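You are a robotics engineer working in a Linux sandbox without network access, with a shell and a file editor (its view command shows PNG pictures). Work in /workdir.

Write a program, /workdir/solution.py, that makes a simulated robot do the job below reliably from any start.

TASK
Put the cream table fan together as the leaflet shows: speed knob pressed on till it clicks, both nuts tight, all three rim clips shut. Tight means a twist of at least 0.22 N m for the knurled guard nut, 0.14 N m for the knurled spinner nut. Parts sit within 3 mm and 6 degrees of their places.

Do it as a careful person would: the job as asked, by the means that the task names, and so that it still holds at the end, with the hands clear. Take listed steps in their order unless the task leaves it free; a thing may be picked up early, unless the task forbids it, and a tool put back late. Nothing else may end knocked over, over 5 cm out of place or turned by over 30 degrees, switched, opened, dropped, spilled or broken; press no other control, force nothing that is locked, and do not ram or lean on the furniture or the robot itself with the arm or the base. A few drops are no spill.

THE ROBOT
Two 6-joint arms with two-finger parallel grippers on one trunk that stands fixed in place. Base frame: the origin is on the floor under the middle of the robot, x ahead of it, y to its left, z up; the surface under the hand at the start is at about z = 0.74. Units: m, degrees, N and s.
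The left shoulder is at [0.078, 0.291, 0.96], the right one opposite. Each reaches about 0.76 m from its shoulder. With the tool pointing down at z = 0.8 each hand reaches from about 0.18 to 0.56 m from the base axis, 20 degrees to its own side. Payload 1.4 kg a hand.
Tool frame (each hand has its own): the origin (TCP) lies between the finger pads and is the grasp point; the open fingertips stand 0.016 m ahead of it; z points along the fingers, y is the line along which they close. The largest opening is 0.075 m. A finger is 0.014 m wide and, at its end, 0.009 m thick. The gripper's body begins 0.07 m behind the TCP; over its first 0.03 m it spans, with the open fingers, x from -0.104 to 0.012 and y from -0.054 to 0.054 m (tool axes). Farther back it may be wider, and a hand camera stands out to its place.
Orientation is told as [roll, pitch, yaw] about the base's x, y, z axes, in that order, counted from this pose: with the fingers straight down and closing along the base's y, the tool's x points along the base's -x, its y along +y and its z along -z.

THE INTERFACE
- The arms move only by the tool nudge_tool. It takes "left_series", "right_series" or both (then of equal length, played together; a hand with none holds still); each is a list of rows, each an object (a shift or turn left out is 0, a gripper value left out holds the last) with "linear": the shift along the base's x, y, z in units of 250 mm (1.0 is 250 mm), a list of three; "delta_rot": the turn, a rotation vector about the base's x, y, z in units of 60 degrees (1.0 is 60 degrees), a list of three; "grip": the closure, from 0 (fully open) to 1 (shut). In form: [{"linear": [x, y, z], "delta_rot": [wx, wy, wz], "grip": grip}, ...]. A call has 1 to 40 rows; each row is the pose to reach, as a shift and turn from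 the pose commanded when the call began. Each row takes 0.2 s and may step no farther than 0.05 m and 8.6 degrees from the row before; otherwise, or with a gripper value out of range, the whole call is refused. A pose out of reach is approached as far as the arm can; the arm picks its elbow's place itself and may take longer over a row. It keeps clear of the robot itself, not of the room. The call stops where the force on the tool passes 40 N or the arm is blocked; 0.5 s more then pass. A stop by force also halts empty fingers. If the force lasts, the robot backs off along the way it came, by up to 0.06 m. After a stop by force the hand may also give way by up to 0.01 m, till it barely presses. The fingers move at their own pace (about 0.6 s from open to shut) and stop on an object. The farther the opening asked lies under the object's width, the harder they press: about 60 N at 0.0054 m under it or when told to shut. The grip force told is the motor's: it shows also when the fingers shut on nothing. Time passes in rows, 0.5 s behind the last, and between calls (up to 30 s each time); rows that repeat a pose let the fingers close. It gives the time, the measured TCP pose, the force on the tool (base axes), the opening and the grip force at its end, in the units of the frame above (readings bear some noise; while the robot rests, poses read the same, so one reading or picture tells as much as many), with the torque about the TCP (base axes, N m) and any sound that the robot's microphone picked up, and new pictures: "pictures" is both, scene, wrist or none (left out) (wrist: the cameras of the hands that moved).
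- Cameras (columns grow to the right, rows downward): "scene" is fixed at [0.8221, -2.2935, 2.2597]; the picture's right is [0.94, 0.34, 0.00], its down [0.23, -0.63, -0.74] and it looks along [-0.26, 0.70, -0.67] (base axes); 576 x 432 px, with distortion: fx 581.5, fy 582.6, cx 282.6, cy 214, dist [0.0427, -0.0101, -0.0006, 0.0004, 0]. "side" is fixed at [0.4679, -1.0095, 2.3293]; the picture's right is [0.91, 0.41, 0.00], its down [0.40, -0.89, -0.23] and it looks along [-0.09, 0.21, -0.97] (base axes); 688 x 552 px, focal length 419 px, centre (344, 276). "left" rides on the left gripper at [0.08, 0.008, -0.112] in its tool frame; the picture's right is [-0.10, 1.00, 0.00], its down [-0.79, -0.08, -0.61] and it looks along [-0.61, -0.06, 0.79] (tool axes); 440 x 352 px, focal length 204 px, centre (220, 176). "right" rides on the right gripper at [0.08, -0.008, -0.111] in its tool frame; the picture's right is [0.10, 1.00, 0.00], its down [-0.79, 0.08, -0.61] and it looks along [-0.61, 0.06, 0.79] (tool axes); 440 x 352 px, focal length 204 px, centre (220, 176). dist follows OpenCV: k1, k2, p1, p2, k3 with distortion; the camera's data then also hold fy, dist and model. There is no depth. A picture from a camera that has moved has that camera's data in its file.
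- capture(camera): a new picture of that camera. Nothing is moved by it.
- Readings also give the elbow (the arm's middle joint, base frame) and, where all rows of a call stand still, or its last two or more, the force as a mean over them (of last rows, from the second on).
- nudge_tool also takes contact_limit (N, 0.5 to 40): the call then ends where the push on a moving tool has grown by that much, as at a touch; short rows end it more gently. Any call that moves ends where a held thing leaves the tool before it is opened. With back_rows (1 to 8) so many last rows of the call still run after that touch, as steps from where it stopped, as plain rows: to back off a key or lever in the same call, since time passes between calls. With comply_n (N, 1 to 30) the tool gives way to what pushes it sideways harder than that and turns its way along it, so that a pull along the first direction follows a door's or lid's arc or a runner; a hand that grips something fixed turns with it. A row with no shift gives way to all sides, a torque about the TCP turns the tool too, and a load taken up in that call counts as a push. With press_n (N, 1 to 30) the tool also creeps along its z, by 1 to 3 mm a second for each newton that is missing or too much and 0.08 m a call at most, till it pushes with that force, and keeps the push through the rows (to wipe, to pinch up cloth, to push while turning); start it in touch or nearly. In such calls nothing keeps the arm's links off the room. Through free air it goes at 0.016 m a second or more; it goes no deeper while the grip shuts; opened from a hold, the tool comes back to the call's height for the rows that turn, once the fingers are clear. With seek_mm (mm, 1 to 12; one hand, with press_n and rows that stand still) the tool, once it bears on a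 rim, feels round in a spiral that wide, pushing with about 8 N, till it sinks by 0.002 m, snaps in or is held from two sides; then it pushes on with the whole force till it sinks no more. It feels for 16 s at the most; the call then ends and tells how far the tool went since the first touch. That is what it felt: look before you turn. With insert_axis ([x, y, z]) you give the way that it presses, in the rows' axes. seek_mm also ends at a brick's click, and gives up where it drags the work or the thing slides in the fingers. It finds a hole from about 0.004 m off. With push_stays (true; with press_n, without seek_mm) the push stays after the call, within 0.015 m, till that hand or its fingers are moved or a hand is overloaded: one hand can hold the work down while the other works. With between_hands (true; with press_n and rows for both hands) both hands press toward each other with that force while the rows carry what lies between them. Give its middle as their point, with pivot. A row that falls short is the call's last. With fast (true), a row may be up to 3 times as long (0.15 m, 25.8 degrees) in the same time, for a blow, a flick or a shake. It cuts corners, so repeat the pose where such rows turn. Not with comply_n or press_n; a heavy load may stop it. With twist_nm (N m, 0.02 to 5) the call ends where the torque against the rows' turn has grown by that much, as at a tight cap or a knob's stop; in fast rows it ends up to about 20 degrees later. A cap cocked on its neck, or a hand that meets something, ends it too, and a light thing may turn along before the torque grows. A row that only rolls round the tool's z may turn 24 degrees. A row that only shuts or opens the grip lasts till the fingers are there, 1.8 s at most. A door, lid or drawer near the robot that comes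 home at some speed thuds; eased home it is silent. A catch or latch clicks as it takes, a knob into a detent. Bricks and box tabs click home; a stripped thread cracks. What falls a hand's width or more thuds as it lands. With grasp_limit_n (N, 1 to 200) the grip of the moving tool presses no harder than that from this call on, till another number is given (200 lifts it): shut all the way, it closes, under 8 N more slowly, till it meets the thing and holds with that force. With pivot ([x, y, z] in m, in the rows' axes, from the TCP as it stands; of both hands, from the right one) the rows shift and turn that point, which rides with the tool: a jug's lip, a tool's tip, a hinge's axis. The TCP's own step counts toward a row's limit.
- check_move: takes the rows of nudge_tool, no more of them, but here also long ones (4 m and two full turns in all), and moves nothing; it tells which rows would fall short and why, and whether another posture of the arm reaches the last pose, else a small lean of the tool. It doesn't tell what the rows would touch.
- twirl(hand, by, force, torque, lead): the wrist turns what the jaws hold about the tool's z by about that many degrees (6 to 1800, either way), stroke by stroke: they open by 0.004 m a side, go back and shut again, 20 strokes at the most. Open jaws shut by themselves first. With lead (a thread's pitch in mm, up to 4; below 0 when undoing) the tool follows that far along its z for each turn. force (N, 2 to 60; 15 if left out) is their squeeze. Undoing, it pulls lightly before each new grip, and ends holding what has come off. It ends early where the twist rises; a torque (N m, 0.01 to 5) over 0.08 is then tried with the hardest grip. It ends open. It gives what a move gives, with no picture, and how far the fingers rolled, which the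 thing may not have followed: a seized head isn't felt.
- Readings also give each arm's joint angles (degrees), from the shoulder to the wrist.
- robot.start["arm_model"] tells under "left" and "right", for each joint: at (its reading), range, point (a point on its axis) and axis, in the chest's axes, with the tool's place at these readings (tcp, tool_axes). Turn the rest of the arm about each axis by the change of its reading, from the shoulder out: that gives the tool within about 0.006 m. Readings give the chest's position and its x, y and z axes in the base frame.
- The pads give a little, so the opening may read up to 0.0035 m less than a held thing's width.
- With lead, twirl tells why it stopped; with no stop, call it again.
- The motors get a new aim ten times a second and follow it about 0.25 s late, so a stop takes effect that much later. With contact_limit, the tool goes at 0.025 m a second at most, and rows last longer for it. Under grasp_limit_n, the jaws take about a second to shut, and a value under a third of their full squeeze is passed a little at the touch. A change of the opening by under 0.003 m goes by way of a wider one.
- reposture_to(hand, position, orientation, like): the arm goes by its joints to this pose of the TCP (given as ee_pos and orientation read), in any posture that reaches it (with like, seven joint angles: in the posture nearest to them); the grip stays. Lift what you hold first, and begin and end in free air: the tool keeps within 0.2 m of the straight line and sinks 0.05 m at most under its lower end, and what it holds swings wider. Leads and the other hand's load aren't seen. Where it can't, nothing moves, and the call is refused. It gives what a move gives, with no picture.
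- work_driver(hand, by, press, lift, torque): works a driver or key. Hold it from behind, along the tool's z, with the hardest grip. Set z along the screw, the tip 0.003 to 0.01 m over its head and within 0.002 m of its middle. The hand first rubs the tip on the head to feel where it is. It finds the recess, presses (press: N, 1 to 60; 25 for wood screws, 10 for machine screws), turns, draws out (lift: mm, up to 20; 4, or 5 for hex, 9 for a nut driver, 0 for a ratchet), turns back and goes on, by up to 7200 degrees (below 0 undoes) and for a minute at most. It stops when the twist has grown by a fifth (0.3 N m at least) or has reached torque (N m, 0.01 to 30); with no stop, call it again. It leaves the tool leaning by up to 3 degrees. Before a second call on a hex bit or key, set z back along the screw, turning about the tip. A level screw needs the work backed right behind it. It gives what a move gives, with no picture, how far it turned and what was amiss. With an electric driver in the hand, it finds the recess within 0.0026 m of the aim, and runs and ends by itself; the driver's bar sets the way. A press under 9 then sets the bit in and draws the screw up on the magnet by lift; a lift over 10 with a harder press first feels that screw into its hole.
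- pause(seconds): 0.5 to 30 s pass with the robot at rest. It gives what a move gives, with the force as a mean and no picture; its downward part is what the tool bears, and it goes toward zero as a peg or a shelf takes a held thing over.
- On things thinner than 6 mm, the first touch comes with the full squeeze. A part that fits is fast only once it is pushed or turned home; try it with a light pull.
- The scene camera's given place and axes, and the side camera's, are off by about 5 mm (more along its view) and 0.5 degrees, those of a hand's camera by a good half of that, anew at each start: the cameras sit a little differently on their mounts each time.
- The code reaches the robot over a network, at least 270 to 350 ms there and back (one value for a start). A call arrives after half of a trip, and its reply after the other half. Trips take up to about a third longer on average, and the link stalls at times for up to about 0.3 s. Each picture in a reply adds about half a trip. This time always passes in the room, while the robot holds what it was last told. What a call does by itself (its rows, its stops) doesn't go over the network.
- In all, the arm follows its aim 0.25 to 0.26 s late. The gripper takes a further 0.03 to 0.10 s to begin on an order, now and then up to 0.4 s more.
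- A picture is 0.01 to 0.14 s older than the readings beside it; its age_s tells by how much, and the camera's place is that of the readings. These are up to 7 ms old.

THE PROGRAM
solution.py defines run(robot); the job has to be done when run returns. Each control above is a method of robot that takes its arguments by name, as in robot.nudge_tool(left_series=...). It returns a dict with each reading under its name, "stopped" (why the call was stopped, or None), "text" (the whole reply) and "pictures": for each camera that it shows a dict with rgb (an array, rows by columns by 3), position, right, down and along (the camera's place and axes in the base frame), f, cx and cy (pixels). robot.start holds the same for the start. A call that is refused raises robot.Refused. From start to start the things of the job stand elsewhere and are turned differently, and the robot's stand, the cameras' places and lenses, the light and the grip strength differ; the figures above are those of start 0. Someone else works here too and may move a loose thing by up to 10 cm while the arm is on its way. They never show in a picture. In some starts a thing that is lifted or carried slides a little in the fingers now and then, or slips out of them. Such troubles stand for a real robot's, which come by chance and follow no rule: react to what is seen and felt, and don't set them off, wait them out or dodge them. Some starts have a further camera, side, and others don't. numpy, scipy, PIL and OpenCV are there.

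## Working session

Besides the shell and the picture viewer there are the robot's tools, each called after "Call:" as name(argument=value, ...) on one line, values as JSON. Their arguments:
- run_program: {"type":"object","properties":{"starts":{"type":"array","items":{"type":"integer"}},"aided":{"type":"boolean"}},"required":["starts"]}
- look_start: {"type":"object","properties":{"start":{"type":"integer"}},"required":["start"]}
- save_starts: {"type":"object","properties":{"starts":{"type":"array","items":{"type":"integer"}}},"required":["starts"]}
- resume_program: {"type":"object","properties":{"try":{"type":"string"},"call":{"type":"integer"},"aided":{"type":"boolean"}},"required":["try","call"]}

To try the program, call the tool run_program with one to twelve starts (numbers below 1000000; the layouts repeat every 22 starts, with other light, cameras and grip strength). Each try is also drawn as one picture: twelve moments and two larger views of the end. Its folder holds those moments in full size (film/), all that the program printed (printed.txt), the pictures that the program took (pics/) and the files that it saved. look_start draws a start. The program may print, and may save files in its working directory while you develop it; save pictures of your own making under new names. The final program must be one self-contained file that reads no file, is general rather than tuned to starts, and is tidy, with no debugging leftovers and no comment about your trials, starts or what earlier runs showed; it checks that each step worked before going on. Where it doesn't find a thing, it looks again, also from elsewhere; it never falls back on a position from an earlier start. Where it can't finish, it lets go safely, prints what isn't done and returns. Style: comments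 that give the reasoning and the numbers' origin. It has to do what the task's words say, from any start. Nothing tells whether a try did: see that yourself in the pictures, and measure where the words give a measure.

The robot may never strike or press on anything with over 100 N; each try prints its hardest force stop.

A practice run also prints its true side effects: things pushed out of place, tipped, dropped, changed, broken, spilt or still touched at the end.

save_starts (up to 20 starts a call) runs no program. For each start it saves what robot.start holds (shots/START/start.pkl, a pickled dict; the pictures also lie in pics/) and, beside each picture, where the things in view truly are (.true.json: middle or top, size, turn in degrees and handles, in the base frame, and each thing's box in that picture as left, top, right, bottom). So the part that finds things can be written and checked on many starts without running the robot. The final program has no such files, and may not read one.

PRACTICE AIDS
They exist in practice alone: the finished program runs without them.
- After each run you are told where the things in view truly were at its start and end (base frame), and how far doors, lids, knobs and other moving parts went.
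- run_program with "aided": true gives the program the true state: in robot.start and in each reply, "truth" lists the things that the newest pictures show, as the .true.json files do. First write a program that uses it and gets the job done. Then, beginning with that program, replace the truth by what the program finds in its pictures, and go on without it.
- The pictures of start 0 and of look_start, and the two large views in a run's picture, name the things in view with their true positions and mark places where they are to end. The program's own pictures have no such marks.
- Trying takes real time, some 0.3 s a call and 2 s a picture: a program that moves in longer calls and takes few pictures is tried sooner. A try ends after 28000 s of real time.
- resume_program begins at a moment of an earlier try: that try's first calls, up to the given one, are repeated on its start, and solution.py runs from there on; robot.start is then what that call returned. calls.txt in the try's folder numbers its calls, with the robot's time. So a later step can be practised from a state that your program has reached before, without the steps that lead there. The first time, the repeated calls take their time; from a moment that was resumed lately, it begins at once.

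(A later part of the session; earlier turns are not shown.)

```bash
cd /workdir && cat src/i_build.py
```

```text
# ---------------------------------------------------------------- putting the fan together

# Where each part's foot belongs, in the fan's frame.
KNOB_SEAT, REAR_SEAT, NUT_SEAT = STEM + 0.001 * UP, FACE * UP, 0.1507 * UP
PROPELLER_SEAT, SPINNER_SEAT, FRONT_SEAT = 0.169 * UP, 0.1945 * UP, 0.181 * UP
PROPELLER_CLEAR = SHAFT_TOP - PROPELLER_SEAT[2] + 0.016
# A clip is pushed by this point inside the shut fingertips, on an arc of this radius about its hinge.
KNUCKLE, ARC = np.array([0.0, 0.0, 0.010]), 0.0185


class Fitter(Carrier):
    """The leaflet's steps. Each may be run again after a failure, from wherever its part then is."""

    def seat_ease(self, part, seat, lift):
        """Each arm's ease at a seat. Leaning by over 40 degrees, a hand neither sees nor holds its part well."""
        cost = self.holds[part].cost
        return {arm: self.ease_at(arm, part, (self.fan.at(seat), self.fan.pose[1]), lift) - 24 * np.maximum(cost - 0.12, 0)
                for arm in self.arms}

    def both_views(self, arm, watched):
        return [self.look(arm)] + ([self.look(self.other(arm))] if watched else [])

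    def offset(self, part, seat):
        """How far a part is beside and above its seat."""
        off = relative(self.fan.pose, part.pose)[0] - seat
        return norm(off[:2]), off[2]

    def over(self, part, seat, height):
        """The tool pose that has the held part so high over its seat, which is a pose in the fan's frame."""
        return self.hand_for(part, raised(compose(self.fan.pose, seat), height))

    def bring(self, arm, seat, clear, gap):
        """Carry the held part over its seat at a clear height, and let it hang `gap` over the seat, true to the
        fan as both hands' cameras see the two. Returns whether the other hand found a place to watch from."""
        part = self.held(arm)
        self.travel(arm, self.over(part, seat, clear))
        target = self.fan.at(seat[0]) + gap * UP
        own = unit((target - self.camera(arm, *arm.pose())[0]) * [1, 1, 0])
        # Seen from the side, and 35 degrees from above, which also shows what is inside the guard.
        watched = self.watch(self.other(arm), target, lambda sight: -np.abs(sight @ own) - np.abs(sight[:, 2] + 0.57),
                             through=[part, self.fan, self.rear])
        self.align(arm, seat, clear, watched, 0.002)
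        self.line(arm, *self.over(part, seat, gap + 0.003), lead=self.lag(arm), step=0.008)
        self.align(arm, seat, gap, watched, 0.0007)
        return watched

    def align(self, arm, seat, height, watched, within):
        """Look and correct till the held part hangs plumb over its seat."""
        part = self.held(arm)
        for _ in range(4):
            views = self.both_views(arm, watched)
            self.track_fan(views)
            self.track_load(arm, views)
            beside = self.offset(part, seat[0])[0]
            self.settle(arm, *self.over(part, seat, height), within=within)
            if beside < 2 * within:
                return

    def lower(self, arm, seat, entry, push):
        """Let the held part down on its seat, which it meets at the height `entry`, and push (N).

        Returns how high over the seat the hand has it then."""
        part = self.held(arm)
        self.settle(arm, *self.over(part, seat, entry + 0.0015), tries=3)
        # From here on the fan guides the part, and correcting would only shove the fan.
        lead, slack = self.lag(arm, push), self.lag(arm)
        if entry > 0.008:
            self.line(arm, *self.over(part, seat, entry - 0.006), lead=slack, step=0.002)
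            if self.offset(part, seat[0])[1] > entry - 0.002:
                self.feel_in(arm, self.over(part, seat, entry - 0.006), slack)
            if self.offset(part, seat[0])[1] > entry - 0.002:
                return self.offset(part, seat[0])[1]
        self.line(arm, *self.over(part, seat, 0), lead=lead, step=0.003)
        return self.offset(part, seat[0])[1]

    def feel_in(self, arm, pose, lead):
        """Circle a part that bears on a rim. The joints' friction swallows the first 3 mm of the circles."""
        share = np.linspace(0, 1, 40)
        radius = 0.0055 * np.minimum(np.minimum(4 * share, 0.5 + 0.6 * share), 8 * (1 - share))
        self.trace(arm, pose[0] + radius[:, None] * heading(900 * share), np.array([pose[1]] * 40), lead=lead, step=0.003)

    def lift_off(self, arm, seat, height):
        """Raise the held part from the fan, with pulls too light to lift the fan; returns whether it came."""
        part = self.held(arm)
        while self.offset(part, seat[0])[1] < height - 0.003:
            before = self.offset(part, seat[0])[1]
            self.line(arm, arm.pose()[0] + 0.01 * UP, step=0.004)
            if self.offset(part, seat[0])[1] < before + 0.0035:
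                return False
        return True

    def leave(self, arm, width=None):
        """Let go of a part on the fan."""
        part = self.held(arm)
        self.let_go(arm, width or self.holds[part].opening)
        part.on_fan = relative(self.fan.pose, part.pose)

    def seated(self, part, seat, views):
        """Whether pictures show a part on its seat, well within the task's 3 mm and 6 degrees."""
        self.track_fan(views)
        if not self.refit(part, views, [0.001, 0.001, 0.003, 2, 2, 3], FAR[2:]):
            return False
        beside, above = self.offset(part, seat)
        return beside < 0.0025 and above < 0.002 and part.tilt < 3.5

    def finish(self, arm, part, seat, watched):
        """Let go of a part that has been put on, and see that it sits."""
        self.leave(arm)
        self.draw_back(arm)
        if not self.seated(part, seat, self.both_views(arm, watched)):
            raise Trouble(f"the {part.name} does not sit on its place")

    def put_on(self, part, place, period, clear, entry):
        """Fetch a part that only has to be lowered on its place."""
        plan = self.fetch(part, self.seat_ease(part, place, clear), period)
        arm, seat = plan.arm, (place, spin(plan.turned))
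        watched = self.bring(arm, seat, clear, entry + 0.004)
        for _ in range(3):
            if self.lower(arm, seat, entry, 1.5) < 0.004 or not self.lift_off(arm, seat, entry + 0.005):
                break
            self.align(arm, seat, entry + 0.004, watched, 0.0005)
        else:
            raise Trouble(f"the {part.name} does not go on")
        self.finish(arm, part, place, watched)

    # ------------------------------------------------------------ knob

    def fit_knob(self):
        knob, entry = self.knob, STEM_TOP - KNOB_SEAT[2]
        plan = self.fetch(knob, self.seat_ease(knob, KNOB_SEAT, 0.03), None)
        arm, seat = plan.arm, (KNOB_SEAT, spin(plan.turned))
        watched = self.bring(arm, seat, 0.03, entry + 0.004)
        for push in (15, 20, 25):
            heard = self.stay(arm, 10, press_n=push, seek_mm=4, insert_axis=[0, 0, -1]).get("heard") or ""
            if "snap" in heard or "click" in heard:
                return self.finish(arm, knob, KNOB_SEAT, watched)
            if self.offset(knob, KNOB_SEAT)[1] > entry - 0.003 and self.lift_off(arm, seat, entry + 0.005):
                self.align(arm, seat, entry + 0.004, watched, 0.0005)
        raise Trouble("the speed knob does not click")

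    # ------------------------------------------------------------ rear guard and propeller

    def fit_rear_guard(self):
        self.look_ahead()
        self.put_on(self.rear, REAR_SEAT, 180, SHAFT_TOP - FACE + 0.015, BOSS_TOP - FACE)

    def later(self, question, *mounted):
        """Answer a question about the time when the rear guard and some more parts will be on the fan."""
        poses = [(part, part.pose) for part in (self.rear,) + mounted]
        for part, _ in poses:
            part.pose = self.fan.at(REAR_SEAT), self.fan.pose[1]
        answer = question()
        for part, pose in poses:
            part.pose = pose
        return answer

    def look_ahead(self):
        """The mounted rear guard overhangs the bench: first move the parts to which it would bar the way."""
        for nut, place in ((self.nut, NUT_SEAT), (self.spinner, SPINNER_SEAT)):
            if self.later(lambda: max(self.ease_at(arm, nut, nut.pose).max() for arm in self.arms)) < 0.4:
                ends = self.later(lambda: self.stroke_ease(nut, place)[1])
                self.relay(nut, lambda pose: self.later(lambda: self.plan(nut, pose, ends, None).mark), ablest(ends))

        def at_hand():
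            ends = self.seat_ease(self.propeller, PROPELLER_SEAT, PROPELLER_CLEAR)
            return (self.plan(self.propeller, self.propeller.pose, ends, None).mark > 1.2
                    or (self.plan_drag(lambda spot: self.any_turn(ends, spot)) or [0])[0] > 1.2)

        def prospect(spot):
            """A mark for reaching a blade there, whichever way the blades then point."""
            return 1 + max(min(self.touches(arm, spot + spin(self.facing(arm, spot) + 180 + turned) @ BLADE_SPOT)[1].max()
                               for turned in (-60, 60)) for arm in self.arms)

        for _ in range(3):
            pull = not self.later(at_hand, self.nut) and self.plan_drag(lambda spot: self.later(lambda: prospect(spot)))
            if not pull:
                return
            self.drag(*pull[1:])

    def fit_propeller(self):
        self.put_on(self.propeller, PROPELLER_SEAT, None, PROPELLER_CLEAR, SHAFT_TOP - PROPELLER_SEAT[2])

    # ------------------------------------------------------------ nuts

    def fit_guard_nut(self):
        self.screw_on(self.nut, NUT_SEAT, BOSS_TOP, 0.22)

    def fit_spinner(self):
        self.screw_on(self.spinner, SPINNER_SEAT, SHAFT_TOP, 0.14)

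    def stroke_ease(self, nut, place):
        """The longest stroke (degrees) that a hand makes with ease, and each arm's ease for grasps that begin it."""
        above, down = self.seat_ease(nut, place, SHAFT_TOP - place[2] + 0.012), self.seat_ease(nut, place, 0.012)
        for stroke in (100, 80, 60, 40):
            ends = {arm: np.min([above[arm]] + [np.roll(down[arm], k, 1) for k in range(stroke // 10 + 1)], 0) for arm in self.arms}
            if max(ease.max() for ease in ends.values()) > 0.4:
                break
        return stroke, ends

    def swing(self, arm, degrees, **options):
        """Turn the hand clockwise about the fan's shaft, which is how both threads tighten."""
        p, R = arm.pose()
        turns = spin(np.linspace(0, -degrees, 30)[1:])
        return self.trace(arm, self.fan.p + turns @ (p - self.fan.p), turns @ R, **options)

    def start_nut(self, arm, seat, top, stroke, clear):
        """Set the held nut on its thread and turn it till a light pull shows that the thread has taken it."""
        nut, entry = self.held(arm), top - seat[0][2]
        for _ in range(4):
            self.bring(arm, seat, clear, entry + 0.004)
            self.settle(arm, *self.over(nut, seat, entry + 0.001), tries=3)
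            self.line(arm, *self.over(nut, seat, entry - 0.004), lead=self.lag(arm, 2.0), step=0.002)
            self.park(self.other(arm))
            self.swing(arm, stroke, lead=(-0.003 * UP, np.eye(3)), swing=5, twist_nm=0.1)
            if not self.lift_off(arm, seat, clear):
                return self.lean_on(arm)
        raise Trouble(f"the thread does not take the {nut.name}")

    def regrip(self, arm, nut, row, azimuth, force):
        """Swing the open hand back round a nut on the fan, and grip it there."""
        centre = np.r_[self.fan.p[:2], nut.p[2]], np.eye(3)
        now = bearing(arm.pose()[1][:, 1]) - 90
        p, R = compose(centre, pinch(np.linspace(azimuth - wrap(azimuth - now), azimuth, 30)[1:], LEANS[row], 0.004))
        self.trace(arm, p, R)
        self.settle(arm, p[-1], R[-1], within=0.001, tries=4)
        self.grip(arm, 0, force)
        if not self.holds[nut].fills(arm.width):
            raise Trouble(f"the fingers did not get hold of the {nut.name}")

    def measure_nut(self, arm, nut, place):
        """How high over its seat the hand's camera shows a nut on its thread."""
        views = [self.look(arm)]
        self.track_fan(views)
        self.place(nut, (np.r_[self.fan.p[:2], nut.p[2]], np.eye(3)))
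        if not self.refit(nut, views, [0.0005, 0.0005, 0.002, 2, 2, 0]):
            nut.strayed, nut.on_fan = True, None
            raise Trouble(f"the {nut.name} is not on its thread")
        return self.offset(nut, place)[1]

    def screw_on(self, nut, place, top, tight):
        """Run a nut down its thread in strokes, and tighten it to well over `tight` (N m)."""
        clear, opening = SHAFT_TOP - place[2] + 0.012, self.holds[nut].width + 0.012
        stroke, ends = self.stroke_ease(nut, place)
        if nut.on_fan:
            plan = best_of(self.pairing(arm, nut, ease, ease, 360) for arm, ease in ends.items())
            if not plan.mark:
                raise Trouble(f"no hand can turn the {nut.name}")
            arm, azimuth = plan.arm, self.fan.yaw + TURNS[plan.way]
            grasp = compose((np.r_[self.fan.p[:2], nut.p[2]], np.eye(3)), pinch(azimuth, LEANS[plan.row], 0.004))
            self.send(arm, raised(grasp, clear - 0.01), opening)
            self.track_fan([self.look(arm)])
            self.line(arm, *grasp, step=0.01)
        else:
            plan = self.fetch(nut, ends, None)
            arm, azimuth = plan.arm, self.fan.yaw + TURNS[plan.way] + plan.turned
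            self.start_nut(arm, (place, spin(plan.turned)), top, stroke, clear)
            self.leave(arm, opening)
        # Both threads have a pitch of 1.25 mm, so 10 mm of them take 8 turns.
        snug = False
        for _ in range(int(11 * 360 / stroke)):
            above = self.measure_nut(arm, nut, place)
            if snug and above < 0.0015:
                self.regrip(arm, nut, plan.row, azimuth, 50)
                # Pushing down keeps the fan from turning along. Slow rows keep the stop from coming late.
                self.lean_on(arm, 4.0)
                reply = self.swing(arm, min(stroke, 50), lead=(-4.0 / STIFFNESS * UP, np.eye(3)), swing=1.5, twist_nm=1.6 * tight)
                self.let_go(arm, opening)
                if "torque" in (reply["stopped"] or ""):
                    self.measure_nut(arm, nut, place)
                    return self.draw_back(arm)
            else:
                self.regrip(arm, nut, plan.row, azimuth, 20)
                reply = self.swing(arm, stroke, lead=(-0.0005 * UP, np.eye(3)), swing=5, twist_nm=0.075)
                snug = "torque" in (reply["stopped"] or "")
                self.grip(arm, opening)
        raise Trouble(f"the {nut.name} does not get tight")

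    # ------------------------------------------------------------ front guard and clips

    def fit_front_guard(self):
        self.put_on(self.front, FRONT_SEAT, 120, SPINNER_SEAT[2] + self.spinner.height - FRONT_SEAT[2] + 0.012, 0.006)

    def clip_views(self, clips):
        """Pictures of clips, from above and as far as can be from outside: the propeller is then not behind them."""
        views = []
        for arm in self.arms:
            self.park(self.other(arm))
            for clip in clips:
                outward = self.front.pose[1] @ heading(clip)
                if self.watch(arm, self.front.at(spin(clip) @ HINGE), lambda sight: -2 * np.abs(sight[:, 2] + 0.75) - sight @ outward,
                              through=[self.front, self.rear]):
                    views.append(self.look(arm))
        if not (views and self.refit(self.front, views, [0.003, 0.003, 0.001, 1, 1, 0], FAR[2:])):
            raise Trouble("the front guard is not to be seen on the fan")
        # The guard sits on the rear one, so the fan is wherever the guard is; its base tells how it is turned.
        seen = self.front.pose
        guess = seen[0] - FRONT_SEAT, self.fan.pose[1]
        found = fit(self.fan.shape, views, guess, [0.001, 0.001, 0.001, 0, 0, 3], FAR[2:], self.covers(self.fan))
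        self.place(self.fan, found.pose if found.support > SURE else guess)
        self.place(self.front, seen)
        return views

    def is_shut(self, clip, views):
        marks = tab_marks(views, self.front.pose, [clip], CLIP_ANGLES, self.blue_covers())[0]
        return marks[1:].max() <= max(marks[0], 0)

    def turn_front(self, degrees):
        """Turn the front guard on the rim, by its cap."""
        guard, hold = self.front, self.holds[self.front]
        ends = self.seat_ease(guard, FRONT_SEAT, 0.025)
        plan = best_of(self.pairing(arm, guard, np.roll(ease, 1, 1), np.minimum(ease, np.roll(ease, 2, 1)), 360) for arm, ease in ends.items())
        if not plan.mark:
            raise Trouble("no hand can turn the front guard")
        arm = plan.arm
        grasp = lambda height: raised(compose((guard.p, self.fan.pose[1]), hold.pose(plan.row, plan.way - 1)), height)
        self.send(arm, grasp(0.025), hold.opening)
        self.line(arm, *grasp(0.005), step=0.01)
        self.settle(arm, *grasp(0), within=0.001, tries=4)
        self.grip(arm, 0, 20)
        self.swing(arm, -degrees, lead=self.lag(arm), swing=2)
        self.let_go(arm, hold.opening)
        self.place(guard, (guard.p, guard.pose[1] @ spin(degrees)))
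        self.draw_back(arm)

    def square_front(self):
        """See that the front guard has a clip at the fan's back, as in the leaflet; returns the last pictures."""
        for _ in range(4):
            views = self.clip_views(CLIP_TURNS)
            askew = wrap(self.front.yaw - self.fan.yaw, 120)
            if abs(askew) < 2.5:
                return views
            self.turn_front(-askew)
        raise Trouble("the front guard stays turned off its place")

    def on_arc(self, clip, R, angle, radius=ARC):
        """Where the TCP is when the fingertips stand at an angle from straight below a clip's hinge."""
        local = HINGE + radius * about([0, -1, 0], np.asarray(angle, float)) @ -UP
        return self.front.at(local @ spin(clip).T) - apply(R, KNUCKLE)

    def pusher(self, arm, clip):
        """The tool axes with which a hand best pushes a clip shut, and a mark for them."""
        azimuth, lean, roll = grid(self.facing(arm, self.front.p) + np.arange(-120, 121, 10.0), np.arange(0, 91, 10.0), np.arange(-90, 91, 45.0))
        R = tool(azimuth, lean, roll)
        dome = self.front.bodies[:-len(CLIP_TURNS)]
        obstacles = self.obstacles(arm, [self.front]) + [lambda points: self.front.distance(points, dome)]
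        del obstacles[2]        # the other arm will have made room
        margin, room = np.full(len(R), 99.0), np.full(len(R), 1.0)
        for angle, radius in ((150, 0.045), (150, ARC), (90, ARC), (30, ARC), (60, 0.04)):
            q = arm.solve(self.on_arc(clip, R, angle, radius), R)
            margin = np.minimum(margin, arm.margin(q))
            good = (margin > 5) & (room > 0.001)
            centres, radii = arm_balls(arm, q[good], 0)
            behind = np.r_[np.tile(FINGER_POINTS[:, 2], 2) < 0.004, np.ones(len(radii) - FINGER_COUNT, bool)]
            room[good] = np.minimum(room[good], clearance(obstacles, centres[:, behind], radii[behind]))
        inward = unit(-self.front.pose[1] @ heading(clip) - UP)
        marks = 2 + R[:, :, 2] @ inward + 60 * np.minimum(room, 0.012) + np.minimum(margin, 20) / 40 - 0.001 * np.abs(roll)
        marks *= (margin > 5) & (room > 0.001)
        return marks.max(), arm, R[marks.argmax()]

    def push_clip(self, clip, last):
        """Swing a clip down with the shut fingertips, to the angle `last`. It takes 1 to 2 N."""
        mark, arm, R = max((self.pusher(arm, clip) for arm in self.arms), key=lambda way: way[0])
        if not mark:
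            raise Trouble("no hand reaches one of the clips")
        self.send(arm, (self.on_arc(clip, R, 150, 0.045), R), 0.0)
        self.line(arm, self.on_arc(clip, R, 150, 0.025), R, step=0.01)
        self.settle(arm, self.on_arc(clip, R, 150), R, within=0.001)
        lead = self.lag(arm)
        for angles in np.array_split(np.linspace(150, last, 25)[1:], 4):
            self.trace(arm, self.on_arc(clip, R, angles), np.array([R] * len(angles)), lead=lead, step=0.003)
        self.line(arm, self.on_arc(clip, R, 60, 0.04), R, step=0.01)

    def shut_clips(self):
        for last in (25, 20, 15, 15):
            views = self.square_front()
            open_clips = [clip for clip in CLIP_TURNS if not self.is_shut(clip, views)]
            if not open_clips:
                return
            for k, clip in enumerate(open_clips):
                if k:   # a push may have turned the guard
                    self.clip_views([clip])
                self.push_clip(clip, last)
        raise Trouble("a clip stays open")

    # ------------------------------------------------------------ failures

    def clear_hands(self):
        """Put back what a hand still holds, or leave it on the fan if it is fast there, and park both."""
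        for arm in self.arms:
            part = self.held(arm)
            if part and norm((part.p - self.fan.at(STEM if part is self.knob else UP))[:2]) < 0.01:
                place = relative(self.fan.pose, part.pose)
                if not self.lift_off(arm, place, STEM_TOP + 0.01 - place[0][2] if part is self.knob else 0.225 - place[0][2]):
                    self.leave(arm)
                    self.draw_back(arm)
        for arm in sorted(self.arms, key=lambda arm: self.held(arm) is not None):
            if self.held(arm):
                self.set_down(arm, self.taken_from)
            elif 0.002 < arm.width and arm.gripping:
                self.let_go(arm, min(OPEN, arm.width + 0.02))
                self.draw_back(arm)
            self.park(arm)

    def persist(self, step, tries=5):
        """Do a step; after a failure clear the hands, find what has strayed, and do it again."""
        for attempt in range(tries):
            try:
                if attempt:
                    self.clear_hands()
                for thing in self.things:
                    if thing.strayed:
                        self.find_again(thing)
                return step()
            except Trouble as why:
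                print(f"{step.__name__}: {why}")
                trouble = why
                if self.last_pick:
                    self.last_pick[0].shun(self.last_pick[1])
        raise trouble


def run(robot):
    fitter = Fitter(robot)
    steps = [("the speed knob", fitter.fit_knob), ("the rear guard", fitter.fit_rear_guard),
             ("the guard nut", fitter.fit_guard_nut), ("the propeller", fitter.fit_propeller),
             ("the spinner nut", fitter.fit_spinner), ("the front guard", fitter.fit_front_guard),
             ("the rim clips", fitter.shut_clips)]
    try:
        fitter.take_stock()
        while steps:
            fitter.persist(steps[0][1])
            steps.pop(0)
        print("The fan is put together.")
    except Trouble as why:
        print(f"Giving up: {why}. Not done: {', '.join(name for name, _ in steps)}.")
    try:
        fitter.persist(fitter.clear_hands, 2)
    except Trouble:
        print("The hands could not be cleared.")
```

```bash
cd /workdir && cat src/b_calib.py; cat dev/trace.py; cat dev/mk.py; ls dev
```

```text
# ---------------------------------------------------------------- calibration
# The readings lie degrees off the truth, mostly by constant errors of the joints' zeros.
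# These are found by asking that every spot of the room that several pictures show be one
# point in space (a bundle adjustment).

def find_spots(view):
    """Store the picture's SIFT spots, leaving out the gripper, which rides with the camera."""
    mask = (~gripper_mask(view, 8)).astype(np.uint8)
    grey = cv2.cvtColor(view.rgb, cv2.COLOR_RGB2GRAY)
    spots, looks = cv2.SIFT_create(1500, contrastThreshold=0.012).detectAndCompute(grey, mask)
    if looks is None:
        spots, looks = [], np.ones((0, 128), np.float32)
    # OpenCV's doubled first octave shifts the spots by a quarter pixel.
    view.spots = (np.array([s.pt for s in spots]).reshape(-1, 2) - 0.25 - view.centre) / view.f
    view.looks = np.sqrt(looks / looks.sum(1, keepdims=True))


def match_spots(a, b, slack):
    """Index pairs of spots that look alike and whose rays meet within the slack (rad)."""
    if min(len(a.spots), len(b.spots)) < 10 or a.R[:, 2] @ b.R[:, 2] < 0.3:
        return []
    likeness = a.looks @ b.looks.T
    first, best = np.arange(len(likeness)), likeness.argmax(1)
    two = np.sqrt(np.maximum(2 + 2 * np.partition(-likeness, 1, axis=1)[:, :2], 0))
    good = (two[:, 0] < 0.8 * two[:, 1]) & (likeness.argmax(0)[best] == first)
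    i, j = first[good], best[good]
    ray_a, ray_b = (v.rays(v.spots[k] * v.f + v.centre) for v, k in ((a, i), (b, j)))
    line = unit(b.p - a.p)
    off = np.abs((np.cross(line, ray_a) * ray_b).sum(1))
    good = off < slack * np.maximum(norm(np.cross(line, ray_a)), norm(np.cross(line, ray_b)))
    i, j = i[good], j[good]
    if slack > 0.05:    # too loose to sort out false pairs: these must agree among themselves
        if len(i) < 14:
            return []
        agree = cv2.findEssentialMat(a.spots[i], b.spots[j], np.eye(3), cv2.RANSAC, 0.99, 0.8 / a.f)[1]
        if agree is None or agree.sum() < 14:
            return []
        i, j = i[agree[:, 0] > 0], j[agree[:, 0] > 0]
    return list(zip(i, j))


def link_spots(views, slack):
    """Points in space, and for each sighting its view, its point and its place in the picture."""
    parent = {}

    def root(key):
        while parent.setdefault(key, key) != key:
            key = parent[key]
        return key

    for a in range(len(views)):
        for b in range(a):
            for i, j in match_spots(views[a], views[b], slack):
                parent[root((a, i))] = root((b, j))
    tracks = {}
    for key in list(parent):
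        tracks.setdefault(root(key), []).append(key)
    points, sightings = [], []
    for track in tracks.values():
        if len({v for v, _ in track}) < len(track):
            continue
        eyes = np.array([views[v].p for v, _ in track])
        rays = unit(np.array([views[v].R @ np.r_[views[v].spots[i], 1] for v, i in track]))
        across = np.eye(3) - rays[:, :, None] * rays[:, None, :]
        point = np.linalg.solve(across.sum(0) + 1e-9 * np.eye(3), apply(across, eyes).sum(0))
        depth = ((point - eyes) * rays).sum(1)
        if depth.min() > 0.12 and depth.max() < 5 and (norm(apply(across, point - eyes)) / depth).max() < slack:
            sightings += [(v, len(points), *views[v].spots[i]) for v, i in track]
            points.append(point)
    return np.array(points), np.array(sightings)


def adjust(arms, views, points, sightings, tolerances):
    """Gauss-Newton on the arms' errors, the cameras' places and the points.

    The tolerance (pixels) beyond which a sighting loses its weight shrinks round by round."""
    seen_in, seen = sightings[:, 0].astype(int), sightings[:, 1].astype(int)
    count, f = len(views), views[0].f
    first_point, first_error = 6 * count, 6 * count + 3 * len(points)
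    kinds = len(Arm.SPREAD)
    size = first_error + kinds * len(arms)
    # What the model cannot explain of a camera's place: about 0.7 mm and 0.12 degrees.
    trust = 1 / np.r_[[0.0007] * 3, np.radians([0.12] * 3)]

    def misfit(view):
        p, R = view.modelled()
        return trust * np.r_[view.p - p, rotvec(view.R @ R.T)]

    for tolerance in tolerances:
        axes = np.array([v.R for v in views])[seen_in]
        offset = points[seen] - np.array([v.p for v in views])[seen_in]
        local = apply(inverse(axes), offset)
        depth = np.maximum(local[:, 2:], 0.02)
        residual = f * (local[:, :2] / depth - sightings[:, 2:])
        weight = 1 / (0.4 * np.sqrt(1 + (norm(residual) / tolerance) ** 2))    # spots are good to 0.4 px
        slope = np.concatenate([np.broadcast_to(np.eye(2), (len(local), 2, 2)),
                                -(local[:, :2] / depth)[..., None]], 2)
        by_point = (f * weight / depth[:, 0])[:, None, None] * slope @ inverse(axes)
        values = np.concatenate([-by_point, np.cross(by_point, offset[:, None]), by_point], 2)
        columns = np.c_[6 * seen_in[:, None] + np.arange(6), first_point + 3 * seen[:, None] + np.arange(3)]
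        blocks = [sparse.csr_matrix((values.ravel(), np.repeat(columns, 2, 0).ravel(),
                                     9 * np.arange(2 * len(local) + 1)), (2 * len(local), size))]
        residuals = [(residual * weight[:, None]).ravel()]
        for k, view in enumerate(views):
            base = first_error + kinds * arms.index(view.arm)
            block = sparse.lil_matrix((6, size))
            block[:, 6 * k:6 * k + 6] = np.diag(trust)
            block[:, base:base + kinds] = -trust[:, None] * camera_slopes(view)
            blocks.append(block)
            residuals.append(misfit(view))
        for k, arm in enumerate(arms):
            blocks.append(sparse.diags(1 / arm.SPREAD, first_error + kinds * k, (kinds, size)))
            residuals.append((arm.errors - arm.EXPECTED) / arm.SPREAD)
        J = sparse.vstack(blocks).tocsr()
        step = -solve_with_points(J.T @ J + 10 * sparse.identity(size), J.T @ np.concatenate(residuals),
                                  first_point, first_error)
        for view, change in zip(views, step[:first_point].reshape(-1, 6)):
            view.p, view.R = view.p + change[:3], turn(change[3:]) @ view.R
        points += step[first_point:first_error].reshape(-1, 3)
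        for arm, change in zip(arms, step[first_error:].reshape(-1, kinds)):
            arm.set_errors(arm.errors + change)
    return norm(residual)


def solve_with_points(H, g, first, end):
    """Solve H x = g, where the unknowns from first to end are points that only tie to the others."""
    H = H.tocsr()
    rest = np.r_[:first, end:H.shape[0]]
    own = H[first:end, first:end].tobsr((3, 3))
    own.data = np.linalg.inv(own.data)
    tie = H[rest][:, first:end]
    passed = tie @ own
    x = np.zeros(len(g))
    x[rest] = np.linalg.solve((H[rest][:, rest] - passed @ tie.T).toarray(), g[rest] - passed @ g[first:end])
    x[first:end] = own @ (g[first:end] - tie.T @ x[rest])
    return x


def camera_slopes(view):
    """How each of the arm's errors shifts and turns the camera."""
    _, hand, points, axes = view.arm.forward(view.q + view.arm.errors[:6])
    slopes = np.zeros((6, len(Arm.SPREAD)))
    slopes[:, :6] = np.c_[np.cross(axes, view.p - points), axes].T
    slopes[:3, 6:9] = slopes[3:, 9:12] = hand
    slopes[:, 12:15] = slopes[:, 1:4] * view.arm.weight(view.q)[1:4]
    slopes[:, 15:] = np.eye(6)
    slopes[:3, 18:] = np.cross(np.eye(3), view.p - view.arm.shoulder).T
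    return slopes


def calibrate(arms, views, rough):
    """Fit the arms' errors to the views; returns the points of the room that were found."""
    for view in views:
        if not hasattr(view, "spots"):
            find_spots(view)
    # At first the cameras may be 6 degrees off each; after that a pair of rays must nearly meet.
    rounds = [(0.2, np.geomspace(15, 0.8, 10))] * rough + [(0.012, np.geomspace(1.5, 0.5, 5))]
    for slack, tolerances in rounds:
        points, sightings = link_spots(views, slack)
        if len(points) < 100:
            raise Trouble("the pictures have too little in common to calibrate the arms")
        misses = adjust(arms, views, points, sightings, tolerances)
    return points[np.bincount(sightings[misses < 0.8, 1].astype(int), minlength=len(points)) >= 3]


def fit_plane(points, tolerances, stiffness=0.0):
    """Slopes and height at x = y = 0 of the near-level plane that most of the points lie in."""
    A = np.c_[points[:, :2], np.ones(len(points))]
    plane = np.array([0, 0, np.median(points[:, 2])])
    for tolerance in tolerances:
        weight = 1 / (1 + ((A @ plane - points[:, 2]) / tolerance) ** 2) ** 2
        plane = np.linalg.solve(A.T @ (A * weight[:, None]) + np.diag([stiffness, stiffness, 0]),
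                                A.T @ (weight * points[:, 2]))
    return plane


def level(arms, views, plane, height):
    """Turn the robot and its views so that a plane becomes level, at a given height; returns the move.

    The trunk itself leans by a degree or so, which no reading and no joint's zero tells."""
    R = turn(np.cross(unit(np.r_[-plane[:2], 1]), UP))
    chest = np.array([0, 0, 0.96])
    shift = chest - R @ chest
    if height is not None:
        shift[2] = height - (R @ [0, 0, plane[2]])[2]
    for arm in arms:
        arm.levelled = arm.levelled.moved(shift, R)
        arm.set_errors(arm.errors)
    for view in views:
        view.p, view.R = R @ view.p + shift, R @ view.R
    return shift, R


# ======== development tracing (not part of the final program)
import pickle as _pickle, time as _time, traceback as _tb
NAMES={'fan':'cream table fan','speed knob':'speed knob','rear guard':'rear guard','guard nut':'knurled guard nut','propeller':'blue propeller','spinner nut':'knurled spinner nut','front guard':'front guard'}
np.set_printoptions(linewidth=220,suppress=True,precision=3)
def mm(v): return (np.asarray(v,float)*1000).round(1)
class T:
    out=None; depth=0; n=0; clock=0; truth={}; fresh=set(); frame=None; b=None; hook=None
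def say(*a):
    print('%4d %5.0f '%(T.n,T.clock)+'  '*T.depth+' '.join(str(x) for x in a),file=T.out,flush=True)
def extra(r):
    return ' | '.join(l for l in r['text'].split('\n') if l.strip() and not l.startswith(('left_','right_','chest','clock','left joints','right joints','truth')))[:300]
class Rec:
    def __init__(s,robot,file):
        s.r=robot; s.Refused=robot.Refused; s.start=robot.start; s.f=file; T.n=-1; s.keep('start',{},s.start)
    def keep(s,name,kw,r):
        T.n+=1; T.clock=r.get('clock',T.clock)
        if s.f:
            d=dict(r); d['pictures']={c:{k:v for k,v in p.items() if k!='rgb'} for c,p in (r.get('pictures') or {}).items()}
            _pickle.dump((name,kw,d),s.f); s.f.flush()
        t=r.get('truth') or []
        if isinstance(t,dict): t=t.get('things',[])
        T.fresh=(T.fresh if name=='capture' else set())|({x['name'] for x in t} if r.get('pictures') else set())
        for x in t: T.truth[x['name']]=x
        if name=='nudge_tool':
            e=extra(r); h='left' if 'left_series' in kw else 'right'
            if e or r['stopped']: say('!!',h,r['stopped'],'|',e,'F',r[h+'_wrist_force'],'T',r[h+'_torque'])
        if T.hook: T.hook()
    def __getattr__(s,name):
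        def f(**kw):
            r=getattr(s.r,name)(**kw); s.keep(name,kw,r); return r
        return f
def raw_truth(t):
    x=T.truth.get(NAMES[t.name])
    if not x: return None
    c=np.array(x['centre'])
    if t.name=='fan': c=c+0.03*heading(x['yaw']+90)
    return np.r_[c[:2],x['foot_top_z'][0]],x['yaw']+(6 if t.name=='propeller' else 0),x['tilt']
def true_of(t):
    r=raw_truth(t)
    if r is None or T.frame is None: return None
    a,s=T.frame; return spin(a)@r[0]+s,r[1]+a,r[2]
def vs(t):
    if t.pose is None: return 'None'
    s='%s y%.1f t%.1f'%(mm(t.p),t.yaw,t.tilt); r=true_of(t)
    if r and NAMES[t.name] in T.fresh:
        s+=' err%s'%mm(t.p-r[0])+(' y%.1f'%wrap(t.yaw-r[1],t.period) if t.period else '')+' tt%s'%r[2]
        f=T.b.fan
        if t is not f and NAMES['fan'] in T.truth and norm((t.p-f.p)[:2])<0.12 and (t.holder or t.on_fan):
            a,c=raw_truth(t),raw_truth(f); s+=' | on fan %s true %s y%.0f'%(mm(relative(f.pose,t.pose)[0]),mm(spin(-c[1])@(a[0]-c[0])),a[1]-c[1])
    return s
def brief(x):
    if isinstance(x,(Thing,Arm)): return x.name
    if isinstance(x,Plan): return 'Plan(%.2f %s row%d way%d turn%d)'%(x.mark,x.arm and x.arm.name,x.row,x.way,x.turned)
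    if isinstance(x,(float,np.floating)): return '%.4g'%x
    if isinstance(x,np.ndarray): return str(x) if x.size<4 else '.'
    if isinstance(x,View): return 'v'
    if isinstance(x,dict): return 'stopped' if x.get('stopped') else '{}'
    if isinstance(x,(tuple,list)): return '('+','.join(map(brief,x[:7]))+')'
    if callable(x): return 'f'
    return str(x)
def traced(name,enter=False,more=None):
    if not hasattr(Fitter,name): return
    f=getattr(Fitter,name)
    def g(s,*a,**k):
        head=name+'('+','.join(map(brief,a))+')'; t0=_time.process_time()
        if enter: say(head); T.depth+=1
        try: r=f(s,*a,**k)
        except Trouble as e:
            T.depth-=enter; say('XX',name,e); raise
        T.depth-=enter; dt=_time.process_time()-t0
        if not enter or r is not None or more: say('=' if enter else head,'->',brief(r),more(s,r,*a) if more else '','cpu%.0f'%dt if dt>3 else '')
        return r
    g.__name__=name; setattr(Fitter,name,g)
for n in 'fit_knob fit_rear_guard fit_guard_nut fit_propeller fit_spinner fit_front_guard shut_clips clear_hands look_ahead fetch pick relay set_down drag find_again bring align lower feel_in lift_off finish start_nut clip_views turn_front push_clip rescue'.split(): traced(n,True)
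for n in 'plan_drag watch settle seated is_shut measure_nut stroke_ease pusher'.split(): traced(n)
for n in 'confirm locate'.split(): traced(n,more=lambda s,r,t,*a:vs(t))
traced('refit',more=lambda s,r,t,*a:vs(t))
traced('track_fan',more=lambda s,r,*a:vs(s.fan))
traced('track_load',more=lambda s,r,arm,*a:vs(s.held(arm)))
traced('grip',more=lambda s,r,arm,*a:'w%s F%s'%(mm(arm.width),r[arm.name+'_grasp_force']))
traced('swing',more=lambda s,r,arm,*a:'T%s az%.0f'%(r[arm.name+'_torque'],bearing(arm.pose()[1][:,1])-90))
traced('go',more=lambda s,r,arm,pose:'off%s lag%s'%(mm(arm.pose()[0]-pose[0]),mm(arm.aim[0]-arm.read[0])))
def _stock(s,r):
    if T.truth:
        ts=[t for t in s.things if raw_truth(t)]; A=np.array([raw_truth(t)[0] for t in ts]); B=np.array([t.p for t in ts]); a,b=A-A.mean(0),B-B.mean(0)
        ang=np.degrees(np.arctan2(np.cross(a,b)[:,2].sum(),(a*b)[:,:2].sum())); T.frame=ang,B.mean(0)-spin(ang)@A.mean(0); T.fresh=set(NAMES.values())
        say('frame',ang.round(2),mm(T.frame[1]))
    for t in s.things: say(t.name,vs(t))
    return 'clutter %s'%(s.clutter.n if s.clutter else 0)
traced('take_stock',True,_stock)
_fit=fit
def fit(shape,views,guess,*a,**k):
    r=_fit(shape,views,guess,*a,**k)
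    say('  fit',next((t.name for t in T.b.things if t.shape is shape),'head'),len(views),'s%.2f'%r.support,mm(r.pose[0]-guess[0]),np.degrees(rotvec(r.pose[1]@guess[1].T)).round(1))
    return r
_init=Fitter.__init__
def _i(s,robot): T.b=s; _init(s,robot)
Fitter.__init__=_i
_run=run
def run(robot):
    T.out=open('trace.txt','w'); t0=_time.time()
    try: _run(Rec(robot,open('log.pkl','wb')))
    finally: print('calls',T.n,'clock',T.clock,'real %.0f cpu %.0f'%(_time.time()-t0,_time.process_time()))
"python3 dev/mk.py [dev|final]: builds dev/core.py, and solution.py with or without tracing"
import glob,sys
def source(): return ''.join(open(f).read() for f in sorted(glob.glob('/workdir/src/*.py')))
if __name__=='__main__':
    open('/workdir/dev/core.py','w').write(source())
    if sys.argv[1:]: open('/workdir/solution.py','w').write(source()+(open('/workdir/dev/trace.py').read() if sys.argv[1]=='dev' else ''))
__pycache__
again.py
cal
cal.py
calposes.pkl
clips.py
core.py
core0.py
crop.py
dry.py
ed.py
exp.py
fitkin.py
harness.py
kin.py
lib.py
meas.py
mk.py
mont.py
offline.py
precal.py
rect.py
sfm.py
state
steps.py
stock.py
survey.py
surveys
tr.sh
trace.py
```

```bash
cd /workdir && ls; ls tries 2>/dev/null | tail -5; ls -d */ ; cat dev/again.py dev/stock.py dev/dry.py dev/tr.sh; nproc; free -m
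```

```text
dev
pics
runs
shots
solution.py
src
start0
dev/
pics/
runs/
shots/
src/
start0/
"offline replay of a traced run: M,b,L=again(run,upto) stops when call upto+1 is asked for; M is the module"
import sys,pickle,types,glob,io,os,numpy as np,cv2
sys.path.insert(0,'/workdir/dev')
def folder(run): return glob.glob(f'/workdir/runs/{run}*')[0]
def log(run):
    L=[]; f=open(folder(run)+'/log.pkl','rb')
    while True:
        try: L.append(pickle.load(f))
        except Exception: return L
class Stop(BaseException): pass
import functools
@functools.lru_cache(None)
def numbers(run): return sorted({os.path.basename(f).split('_')[0] for f in glob.glob(folder(run)+'/pics/*.png')},key=int)
def reply(run,L,k):
    r=dict(L[k][2]); n=r['pictures'] and numbers(run)[sum(bool(x[2]['pictures']) for x in L[:k])]
    r['pictures']={c:dict(p,rgb=cv2.imread(folder(run)+f'/pics/{n}_{c}.png')[...,::-1].copy()) for c,p in r['pictures'].items() if c in('left','right')}
    return r
class Replay:
    class Refused(Exception): pass
    def __init__(s,run,L,upto): s.run,s.L,s.upto,s.k=run,L,upto,0; s.start=reply(run,L,0)
    def __getattr__(s,name):
        def f(**kw):
            s.k+=1
            if s.k>s.upto or s.k>=len(s.L): raise Stop
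            assert s.L[s.k][0]==name and set(s.L[s.k][1])==set(kw),(s.k,name,s.L[s.k][0])
            return reply(s.run,s.L,s.k)
        return f
def again(run,upto=10**6,new=False,out=None,patch=None):
    M=types.ModuleType('sol'); src=open(folder(run)+'/solution.py').read()
    if new: import mk; src=mk.source()+open('/workdir/dev/trace.py').read()
    exec(compile(src,'sol','exec'),M.__dict__); L=log(run); M.T.out=out or io.StringIO(); R=Replay(run,L,upto)
    look=M.Fitter.look; M.V={}
    def keep(s,arm): v=look(s,arm); M.V[R.k]=v; return v
    M.Fitter.look=keep
    if patch: patch(M)
    try: M._run(M.Rec(R,None))
    except Stop: pass
    M.T.out=sys.stdout
    return M,M.T.b,L
def show(M,v,items,r=40,sc=5,covers=(),centre=None,dots=True):
    c=v.project(items[0][1][0] if centre is None else centre).round().astype(int); x0,y0=c-r
    im=cv2.warpAffine(np.ascontiguousarray(v.rgb[...,::-1]),np.array([[sc,0,-x0*sc],[0,sc,-y0*sc]],float),(2*r*sc,2*r*sc),flags=cv2.INTER_CUBIC)
    for (shape,pose),col in zip(items if dots else [],[(0,0,255),(0,255,0),(255,0,255),(0,255,255)]):
        loc,n,k=shape.contour(v,pose,list(covers)+v.others)
        for u in v.project(pose[0]+loc@pose[1].T): cv2.circle(im,tuple(((u-[x0,y0])*sc).round().astype(int)),1 if sc>3 else 0,col,-1)
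    return np.ascontiguousarray(im[::-1,::-1])
def tile(ims,nc,out='/workdir/pics/a.png'):
    h=max(i.shape[0] for i in ims); w=max(i.shape[1] for i in ims)
    ims=[cv2.copyMakeBorder(i,0,h-i.shape[0],0,w-i.shape[1],0) for i in ims]
    while len(ims)%nc: ims.append(np.zeros_like(ims[0]))
    cv2.imwrite(out,np.vstack([np.hstack(ims[i:i+nc]) for i in range(0,len(ims),nc)]))
def snaps(run,upto,thing,**k):
    "replay, keeping for each refit of a thing the views, the guess and the result"
    S=[]
    def patch(M):
        f=M.fit
        def g(shape,views,guess,doubt,reaches,covers=(),axes=np.eye(3)):
            r=f(shape,views,guess,doubt,reaches,covers,axes)
            t=next((t for t in M.T.b.things if t.shape is shape),M.T.b.fan)
            S.append(dict(n=M.T.n,name=t.name,shape=shape,views=views,guess=guess,doubt=doubt,reaches=reaches,covers=covers,axes=axes,fit=r,true=M.true_of(t),held=t.holder,on_fan=t.on_fan,fan=M.T.b.fan.pose,truth=dict(M.T.truth)))
            return r
        M.fit=g
    M,b,L=again(run,upto,patch=patch,**k)
    return M,b,[s for s in S if thing is None or s['name']==thing]
"cache the calibrated first survey of traced runs: python3 dev/stock.py run...; surveys() yields them"
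import sys; sys.path.insert(0,'/workdir/dev')
from again import *
import core
def cache(run):
    class Done(Exception): pass
    keep={}
    def patch(M):
        def locate(s,thing,views,**k): keep['V']=views; raise Stop
        M.Fitter.locate=locate
    M,b,L=again(run,patch=patch)
    save(run,b,keep['V'],M.T.truth,L[0][2] and reply(run,L,0))
def save(run,b,V,truth,start):
    chain=lambda c:(c.home,c.limits,c.points,c.axes,c.tcp,c.frame)
    pickle.dump(dict(start=start,truth=truth,arms=[(chain(a.levelled),a.errors) for a in b.arms],
      views=[{**{k:x for k,x in v.__dict__.items() if k not in('arm','spots','looks','_levels','_covered')},'hand':v.arm.name} for v in V]),open(f'/workdir/dev/surveys/{run}.pkl','wb'))
NAMES={'fan':'cream table fan','speed knob':'speed knob','rear guard':'rear guard','guard nut':'knurled guard nut','propeller':'blue propeller','spinner nut':'knurled spinner nut','front guard':'front guard'}
def load(f):
    st=pickle.load(open(f,'rb'))
    class R: start=st['start']
    b=core.Fitter(R)
    for a,(lv,e) in zip(b.arms,st['arms']): a.levelled=core.Chain(*lv); a.set_errors(e)
    V=[]
    for d in st['views']:
        v=core.View.__new__(core.View); v.__dict__.update(d); v._levels=v._covered=None; v.arm=getattr(b,d['hand']); V.append(v)
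    T={}
    for t in b.things:
        x=st['truth'][NAMES[t.name]]; c=np.array(x['centre'])
        if t.name=='fan': c=c+0.03*core.heading(x['yaw']+90)
        T[t.name]=np.r_[c[:2],0.74],x['yaw']+6*(t.name=='propeller')
    return b,V,T
def surveys(pattern='*'):
    for f in sorted(glob.glob(f'/workdir/dev/surveys/{pattern}.pkl')): yield (os.path.basename(f)[:-4],*load(f))
if __name__=='__main__':
    for run in sys.argv[1:]: cache(run)
"the whole job without physics or pictures: tests the planning on the true layouts"
import sys,json,glob,pickle,time; sys.path.insert(0,'/workdir/dev')
from core import *
import core
np.set_printoptions(linewidth=200,suppress=True,precision=3)
NAMES={'fan':'cream table fan','speed knob':'speed knob','rear guard':'rear guard','guard nut':'knurled guard nut','propeller':'blue propeller','spinner nut':'knurled spinner nut','front guard':'front guard'}
def true_pose(T,t):
    x=T[NAMES[t.name]]; c=np.array(x['centre'])
    if t.name=='fan': c=c+0.03*heading(x['yaw']+90)
    return np.r_[c[:2],x['foot_top_z'][0]],spin(x['yaw']+(6 if t.name=='propeller' else 0))
def put(a,pose):
    q=a.solve(*pose); a.q=q-a.bias(q,0); a.aim=a.read=a.told.forward(a.q)[:2]
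class Fake:
    Refused=ZeroDivisionError
    def __init__(s,k): s.start=pickle.load(open(f'/workdir/shots/{k}/start.pkl','rb'))
class Dry(Fitter):
    out=''; rows=0; calls=0; pics=0; near=None; turned=0; shut=()
    def play(s,arm,p,R,width=None,**o):
        s.rows+=len(p); s.calls+=1; stop=None
        P=np.r_[[arm.aim[0]],p]; Q=np.r_[[arm.aim[1]],R]
        assert norm(np.diff(P,axis=0)).max()<0.05 and np.degrees(norm(rotvec(Q[1:]@inverse(Q[:-1])))).max()<8.6
        arm.aim=arm.read=(p[-1],R[-1]); arm.q=arm.told.solve(*arm.read)
        if width is not None:
            arm.width=width
            if width==0 and o['grasp_limit_n']!=30:
                t=min(s.things[1:],key=lambda t:t.distance(arm.pose()[0][None])[0]); arm.width=s.holds[t].width
        if 'twist_nm' in o:
            s.turned+=1
            if s.turned%4==0 or o['twist_nm']>0.2: stop='torque'
        for t in s.things:
            if t.holder: t.pose=compose(t.holder.pose(),t.in_hand)
        return {'stopped':stop,'heard':'snap'}
    def look(s,arm): s.pics+=1; return None
    def confirm(s,*a): pass
    def track_fan(s,*a): pass
    def track_load(s,*a): pass
    def refit(s,t,*a):
        t.strayed=False; return True
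    def locate(s,t,*a,**k): t.strayed=False; t.pose=(t.p,spin(s.random.uniform(0,120))); return True
    def lift_off(s,*a): return False
    def measure_nut(s,arm,nut,place): s.place(nut,(s.fan.at(place),np.eye(3))); return 0
    def seated(s,part,seat,views): s.place(part,(s.fan.at(seat),spin(part.yaw))); return True
    def is_shut(s,c,v): return c in s.shut
    def push_clip(s,c,l):
        m,arm,R=max((s.pusher(a,c) for a in s.arms),key=lambda w:w[0]); s.out+=' c%s%.1f'%(arm.name[0],m); super().push_clip(c,l); s.shut=(*s.shut,c)
    def pick(s,part,plan):
        s.out+=' %s:%s%.1f/%d'%(part.name[:3],plan.arm.name[0],plan.mark,s.holds[part].cost[plan.row,0]/.003+.5); super().pick(part,plan)
    def drag(s,arm,R,a,b):
        s.out+=' DRAG:%s%d'%(arm.name[0],norm(a-b)*1000); super().drag(arm,R,a,b)
    def set_down(s,*a): s.out+='>'; super().set_down(*a)
    def stroke_ease(s,*a):
        r=super().stroke_ease(*a); s.out+=' s%d'%r[0]; return r
    def watch(s,*a,**k):
        r=super().watch(*a,**k); s.out+='' if r else '-w'; return r
core.fit=lambda *a,**k:Fit(None,0)
def layout(k,shift=(-0.008,0,0)):
    T={}
    for f in glob.glob(f'/workdir/shots/{k}/pics/*.true.json')+glob.glob(f'/workdir/shots/{k+22}/pics/*.true.json'):
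        for x in json.load(open(f))['things']: T.setdefault(x['name'],x)
    b=Dry(Fake(k))
    for t in b.things: p,R=true_pose(T,t); t.pose=(p+shift,R)
    for a in b.arms: put(a,(np.array([0.26,0.38*a.side,1.03]),tool(15*a.side,8)))
    x=T.get('leaflet')
    if x:
        u,v=np.meshgrid(np.linspace(-.2,.2,30),np.linspace(-.18,.18,30)); y=x['yaw']
        b.clutter=cKDTree(np.array(x['centre'])+shift+u.reshape(-1,1)*heading(y)+v.reshape(-1,1)*(heading(y+90)+UP)*0.707)
    corners=np.concatenate([circle(t.radius,0,t.p[:2])[:,:2] for t in b.things]); b.area=corners[hull_of(corners)]
    return b
if __name__=='__main__':
  for k in map(int,sys.argv[1:]):
    b=layout(k); t0=time.time()
    try:
        for step in (b.fit_knob,b.fit_rear_guard,b.fit_guard_nut,b.fit_propeller,b.fit_spinner,b.fit_front_guard,b.shut_clips,b.clear_hands): step()
    except Trouble as e: b.out+=' !!! '+str(e)
    print(k,b.out,'| %d calls %d pics %ds'%(b.calls,b.pics,time.time()-t0),flush=True)
#!/bin/bash
# tr.sh run from to [width]
awk -v a=$2 -v b=$3 '$1>=a && $1<=b' /workdir/runs/$1*/trace.txt | grep -v "  fit \| go(" | sed 's/  */ /g; s/\[ /[/g' | cut -c1-${4:-200}
2
               total        used        free      shared  buff/cache   available
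Mem:            3987         344        3074          13         794        3643
Swap:              0           0           0
```

View /workdir/start0/pics/000_side.png

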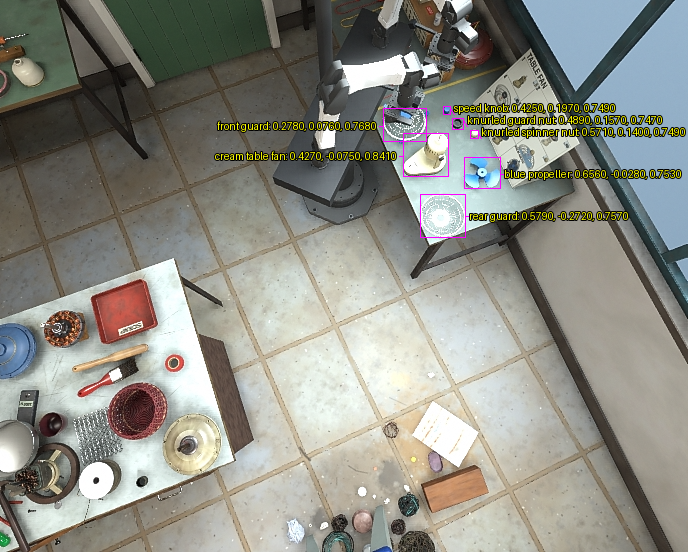

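```bash
cd /workdir; ls runs
```

```text
003_start0
004_start0
005_start1
005_start2
006_start1
007_start1
008_start1
009_start1
010_start1
011_start1
012_start1
013_start1
014_start1
015_start1
016_start1
017_start1
018_start1
019_start1
020_start1
021_start1
022_start1
023_start1
024_start1
025_start1
026_start44
026_start45
026_start46
026_start47
026_start48
026_start49
026_start50
026_start51
026_start52
026_start53
026_start54
027_start0
027_start1
```

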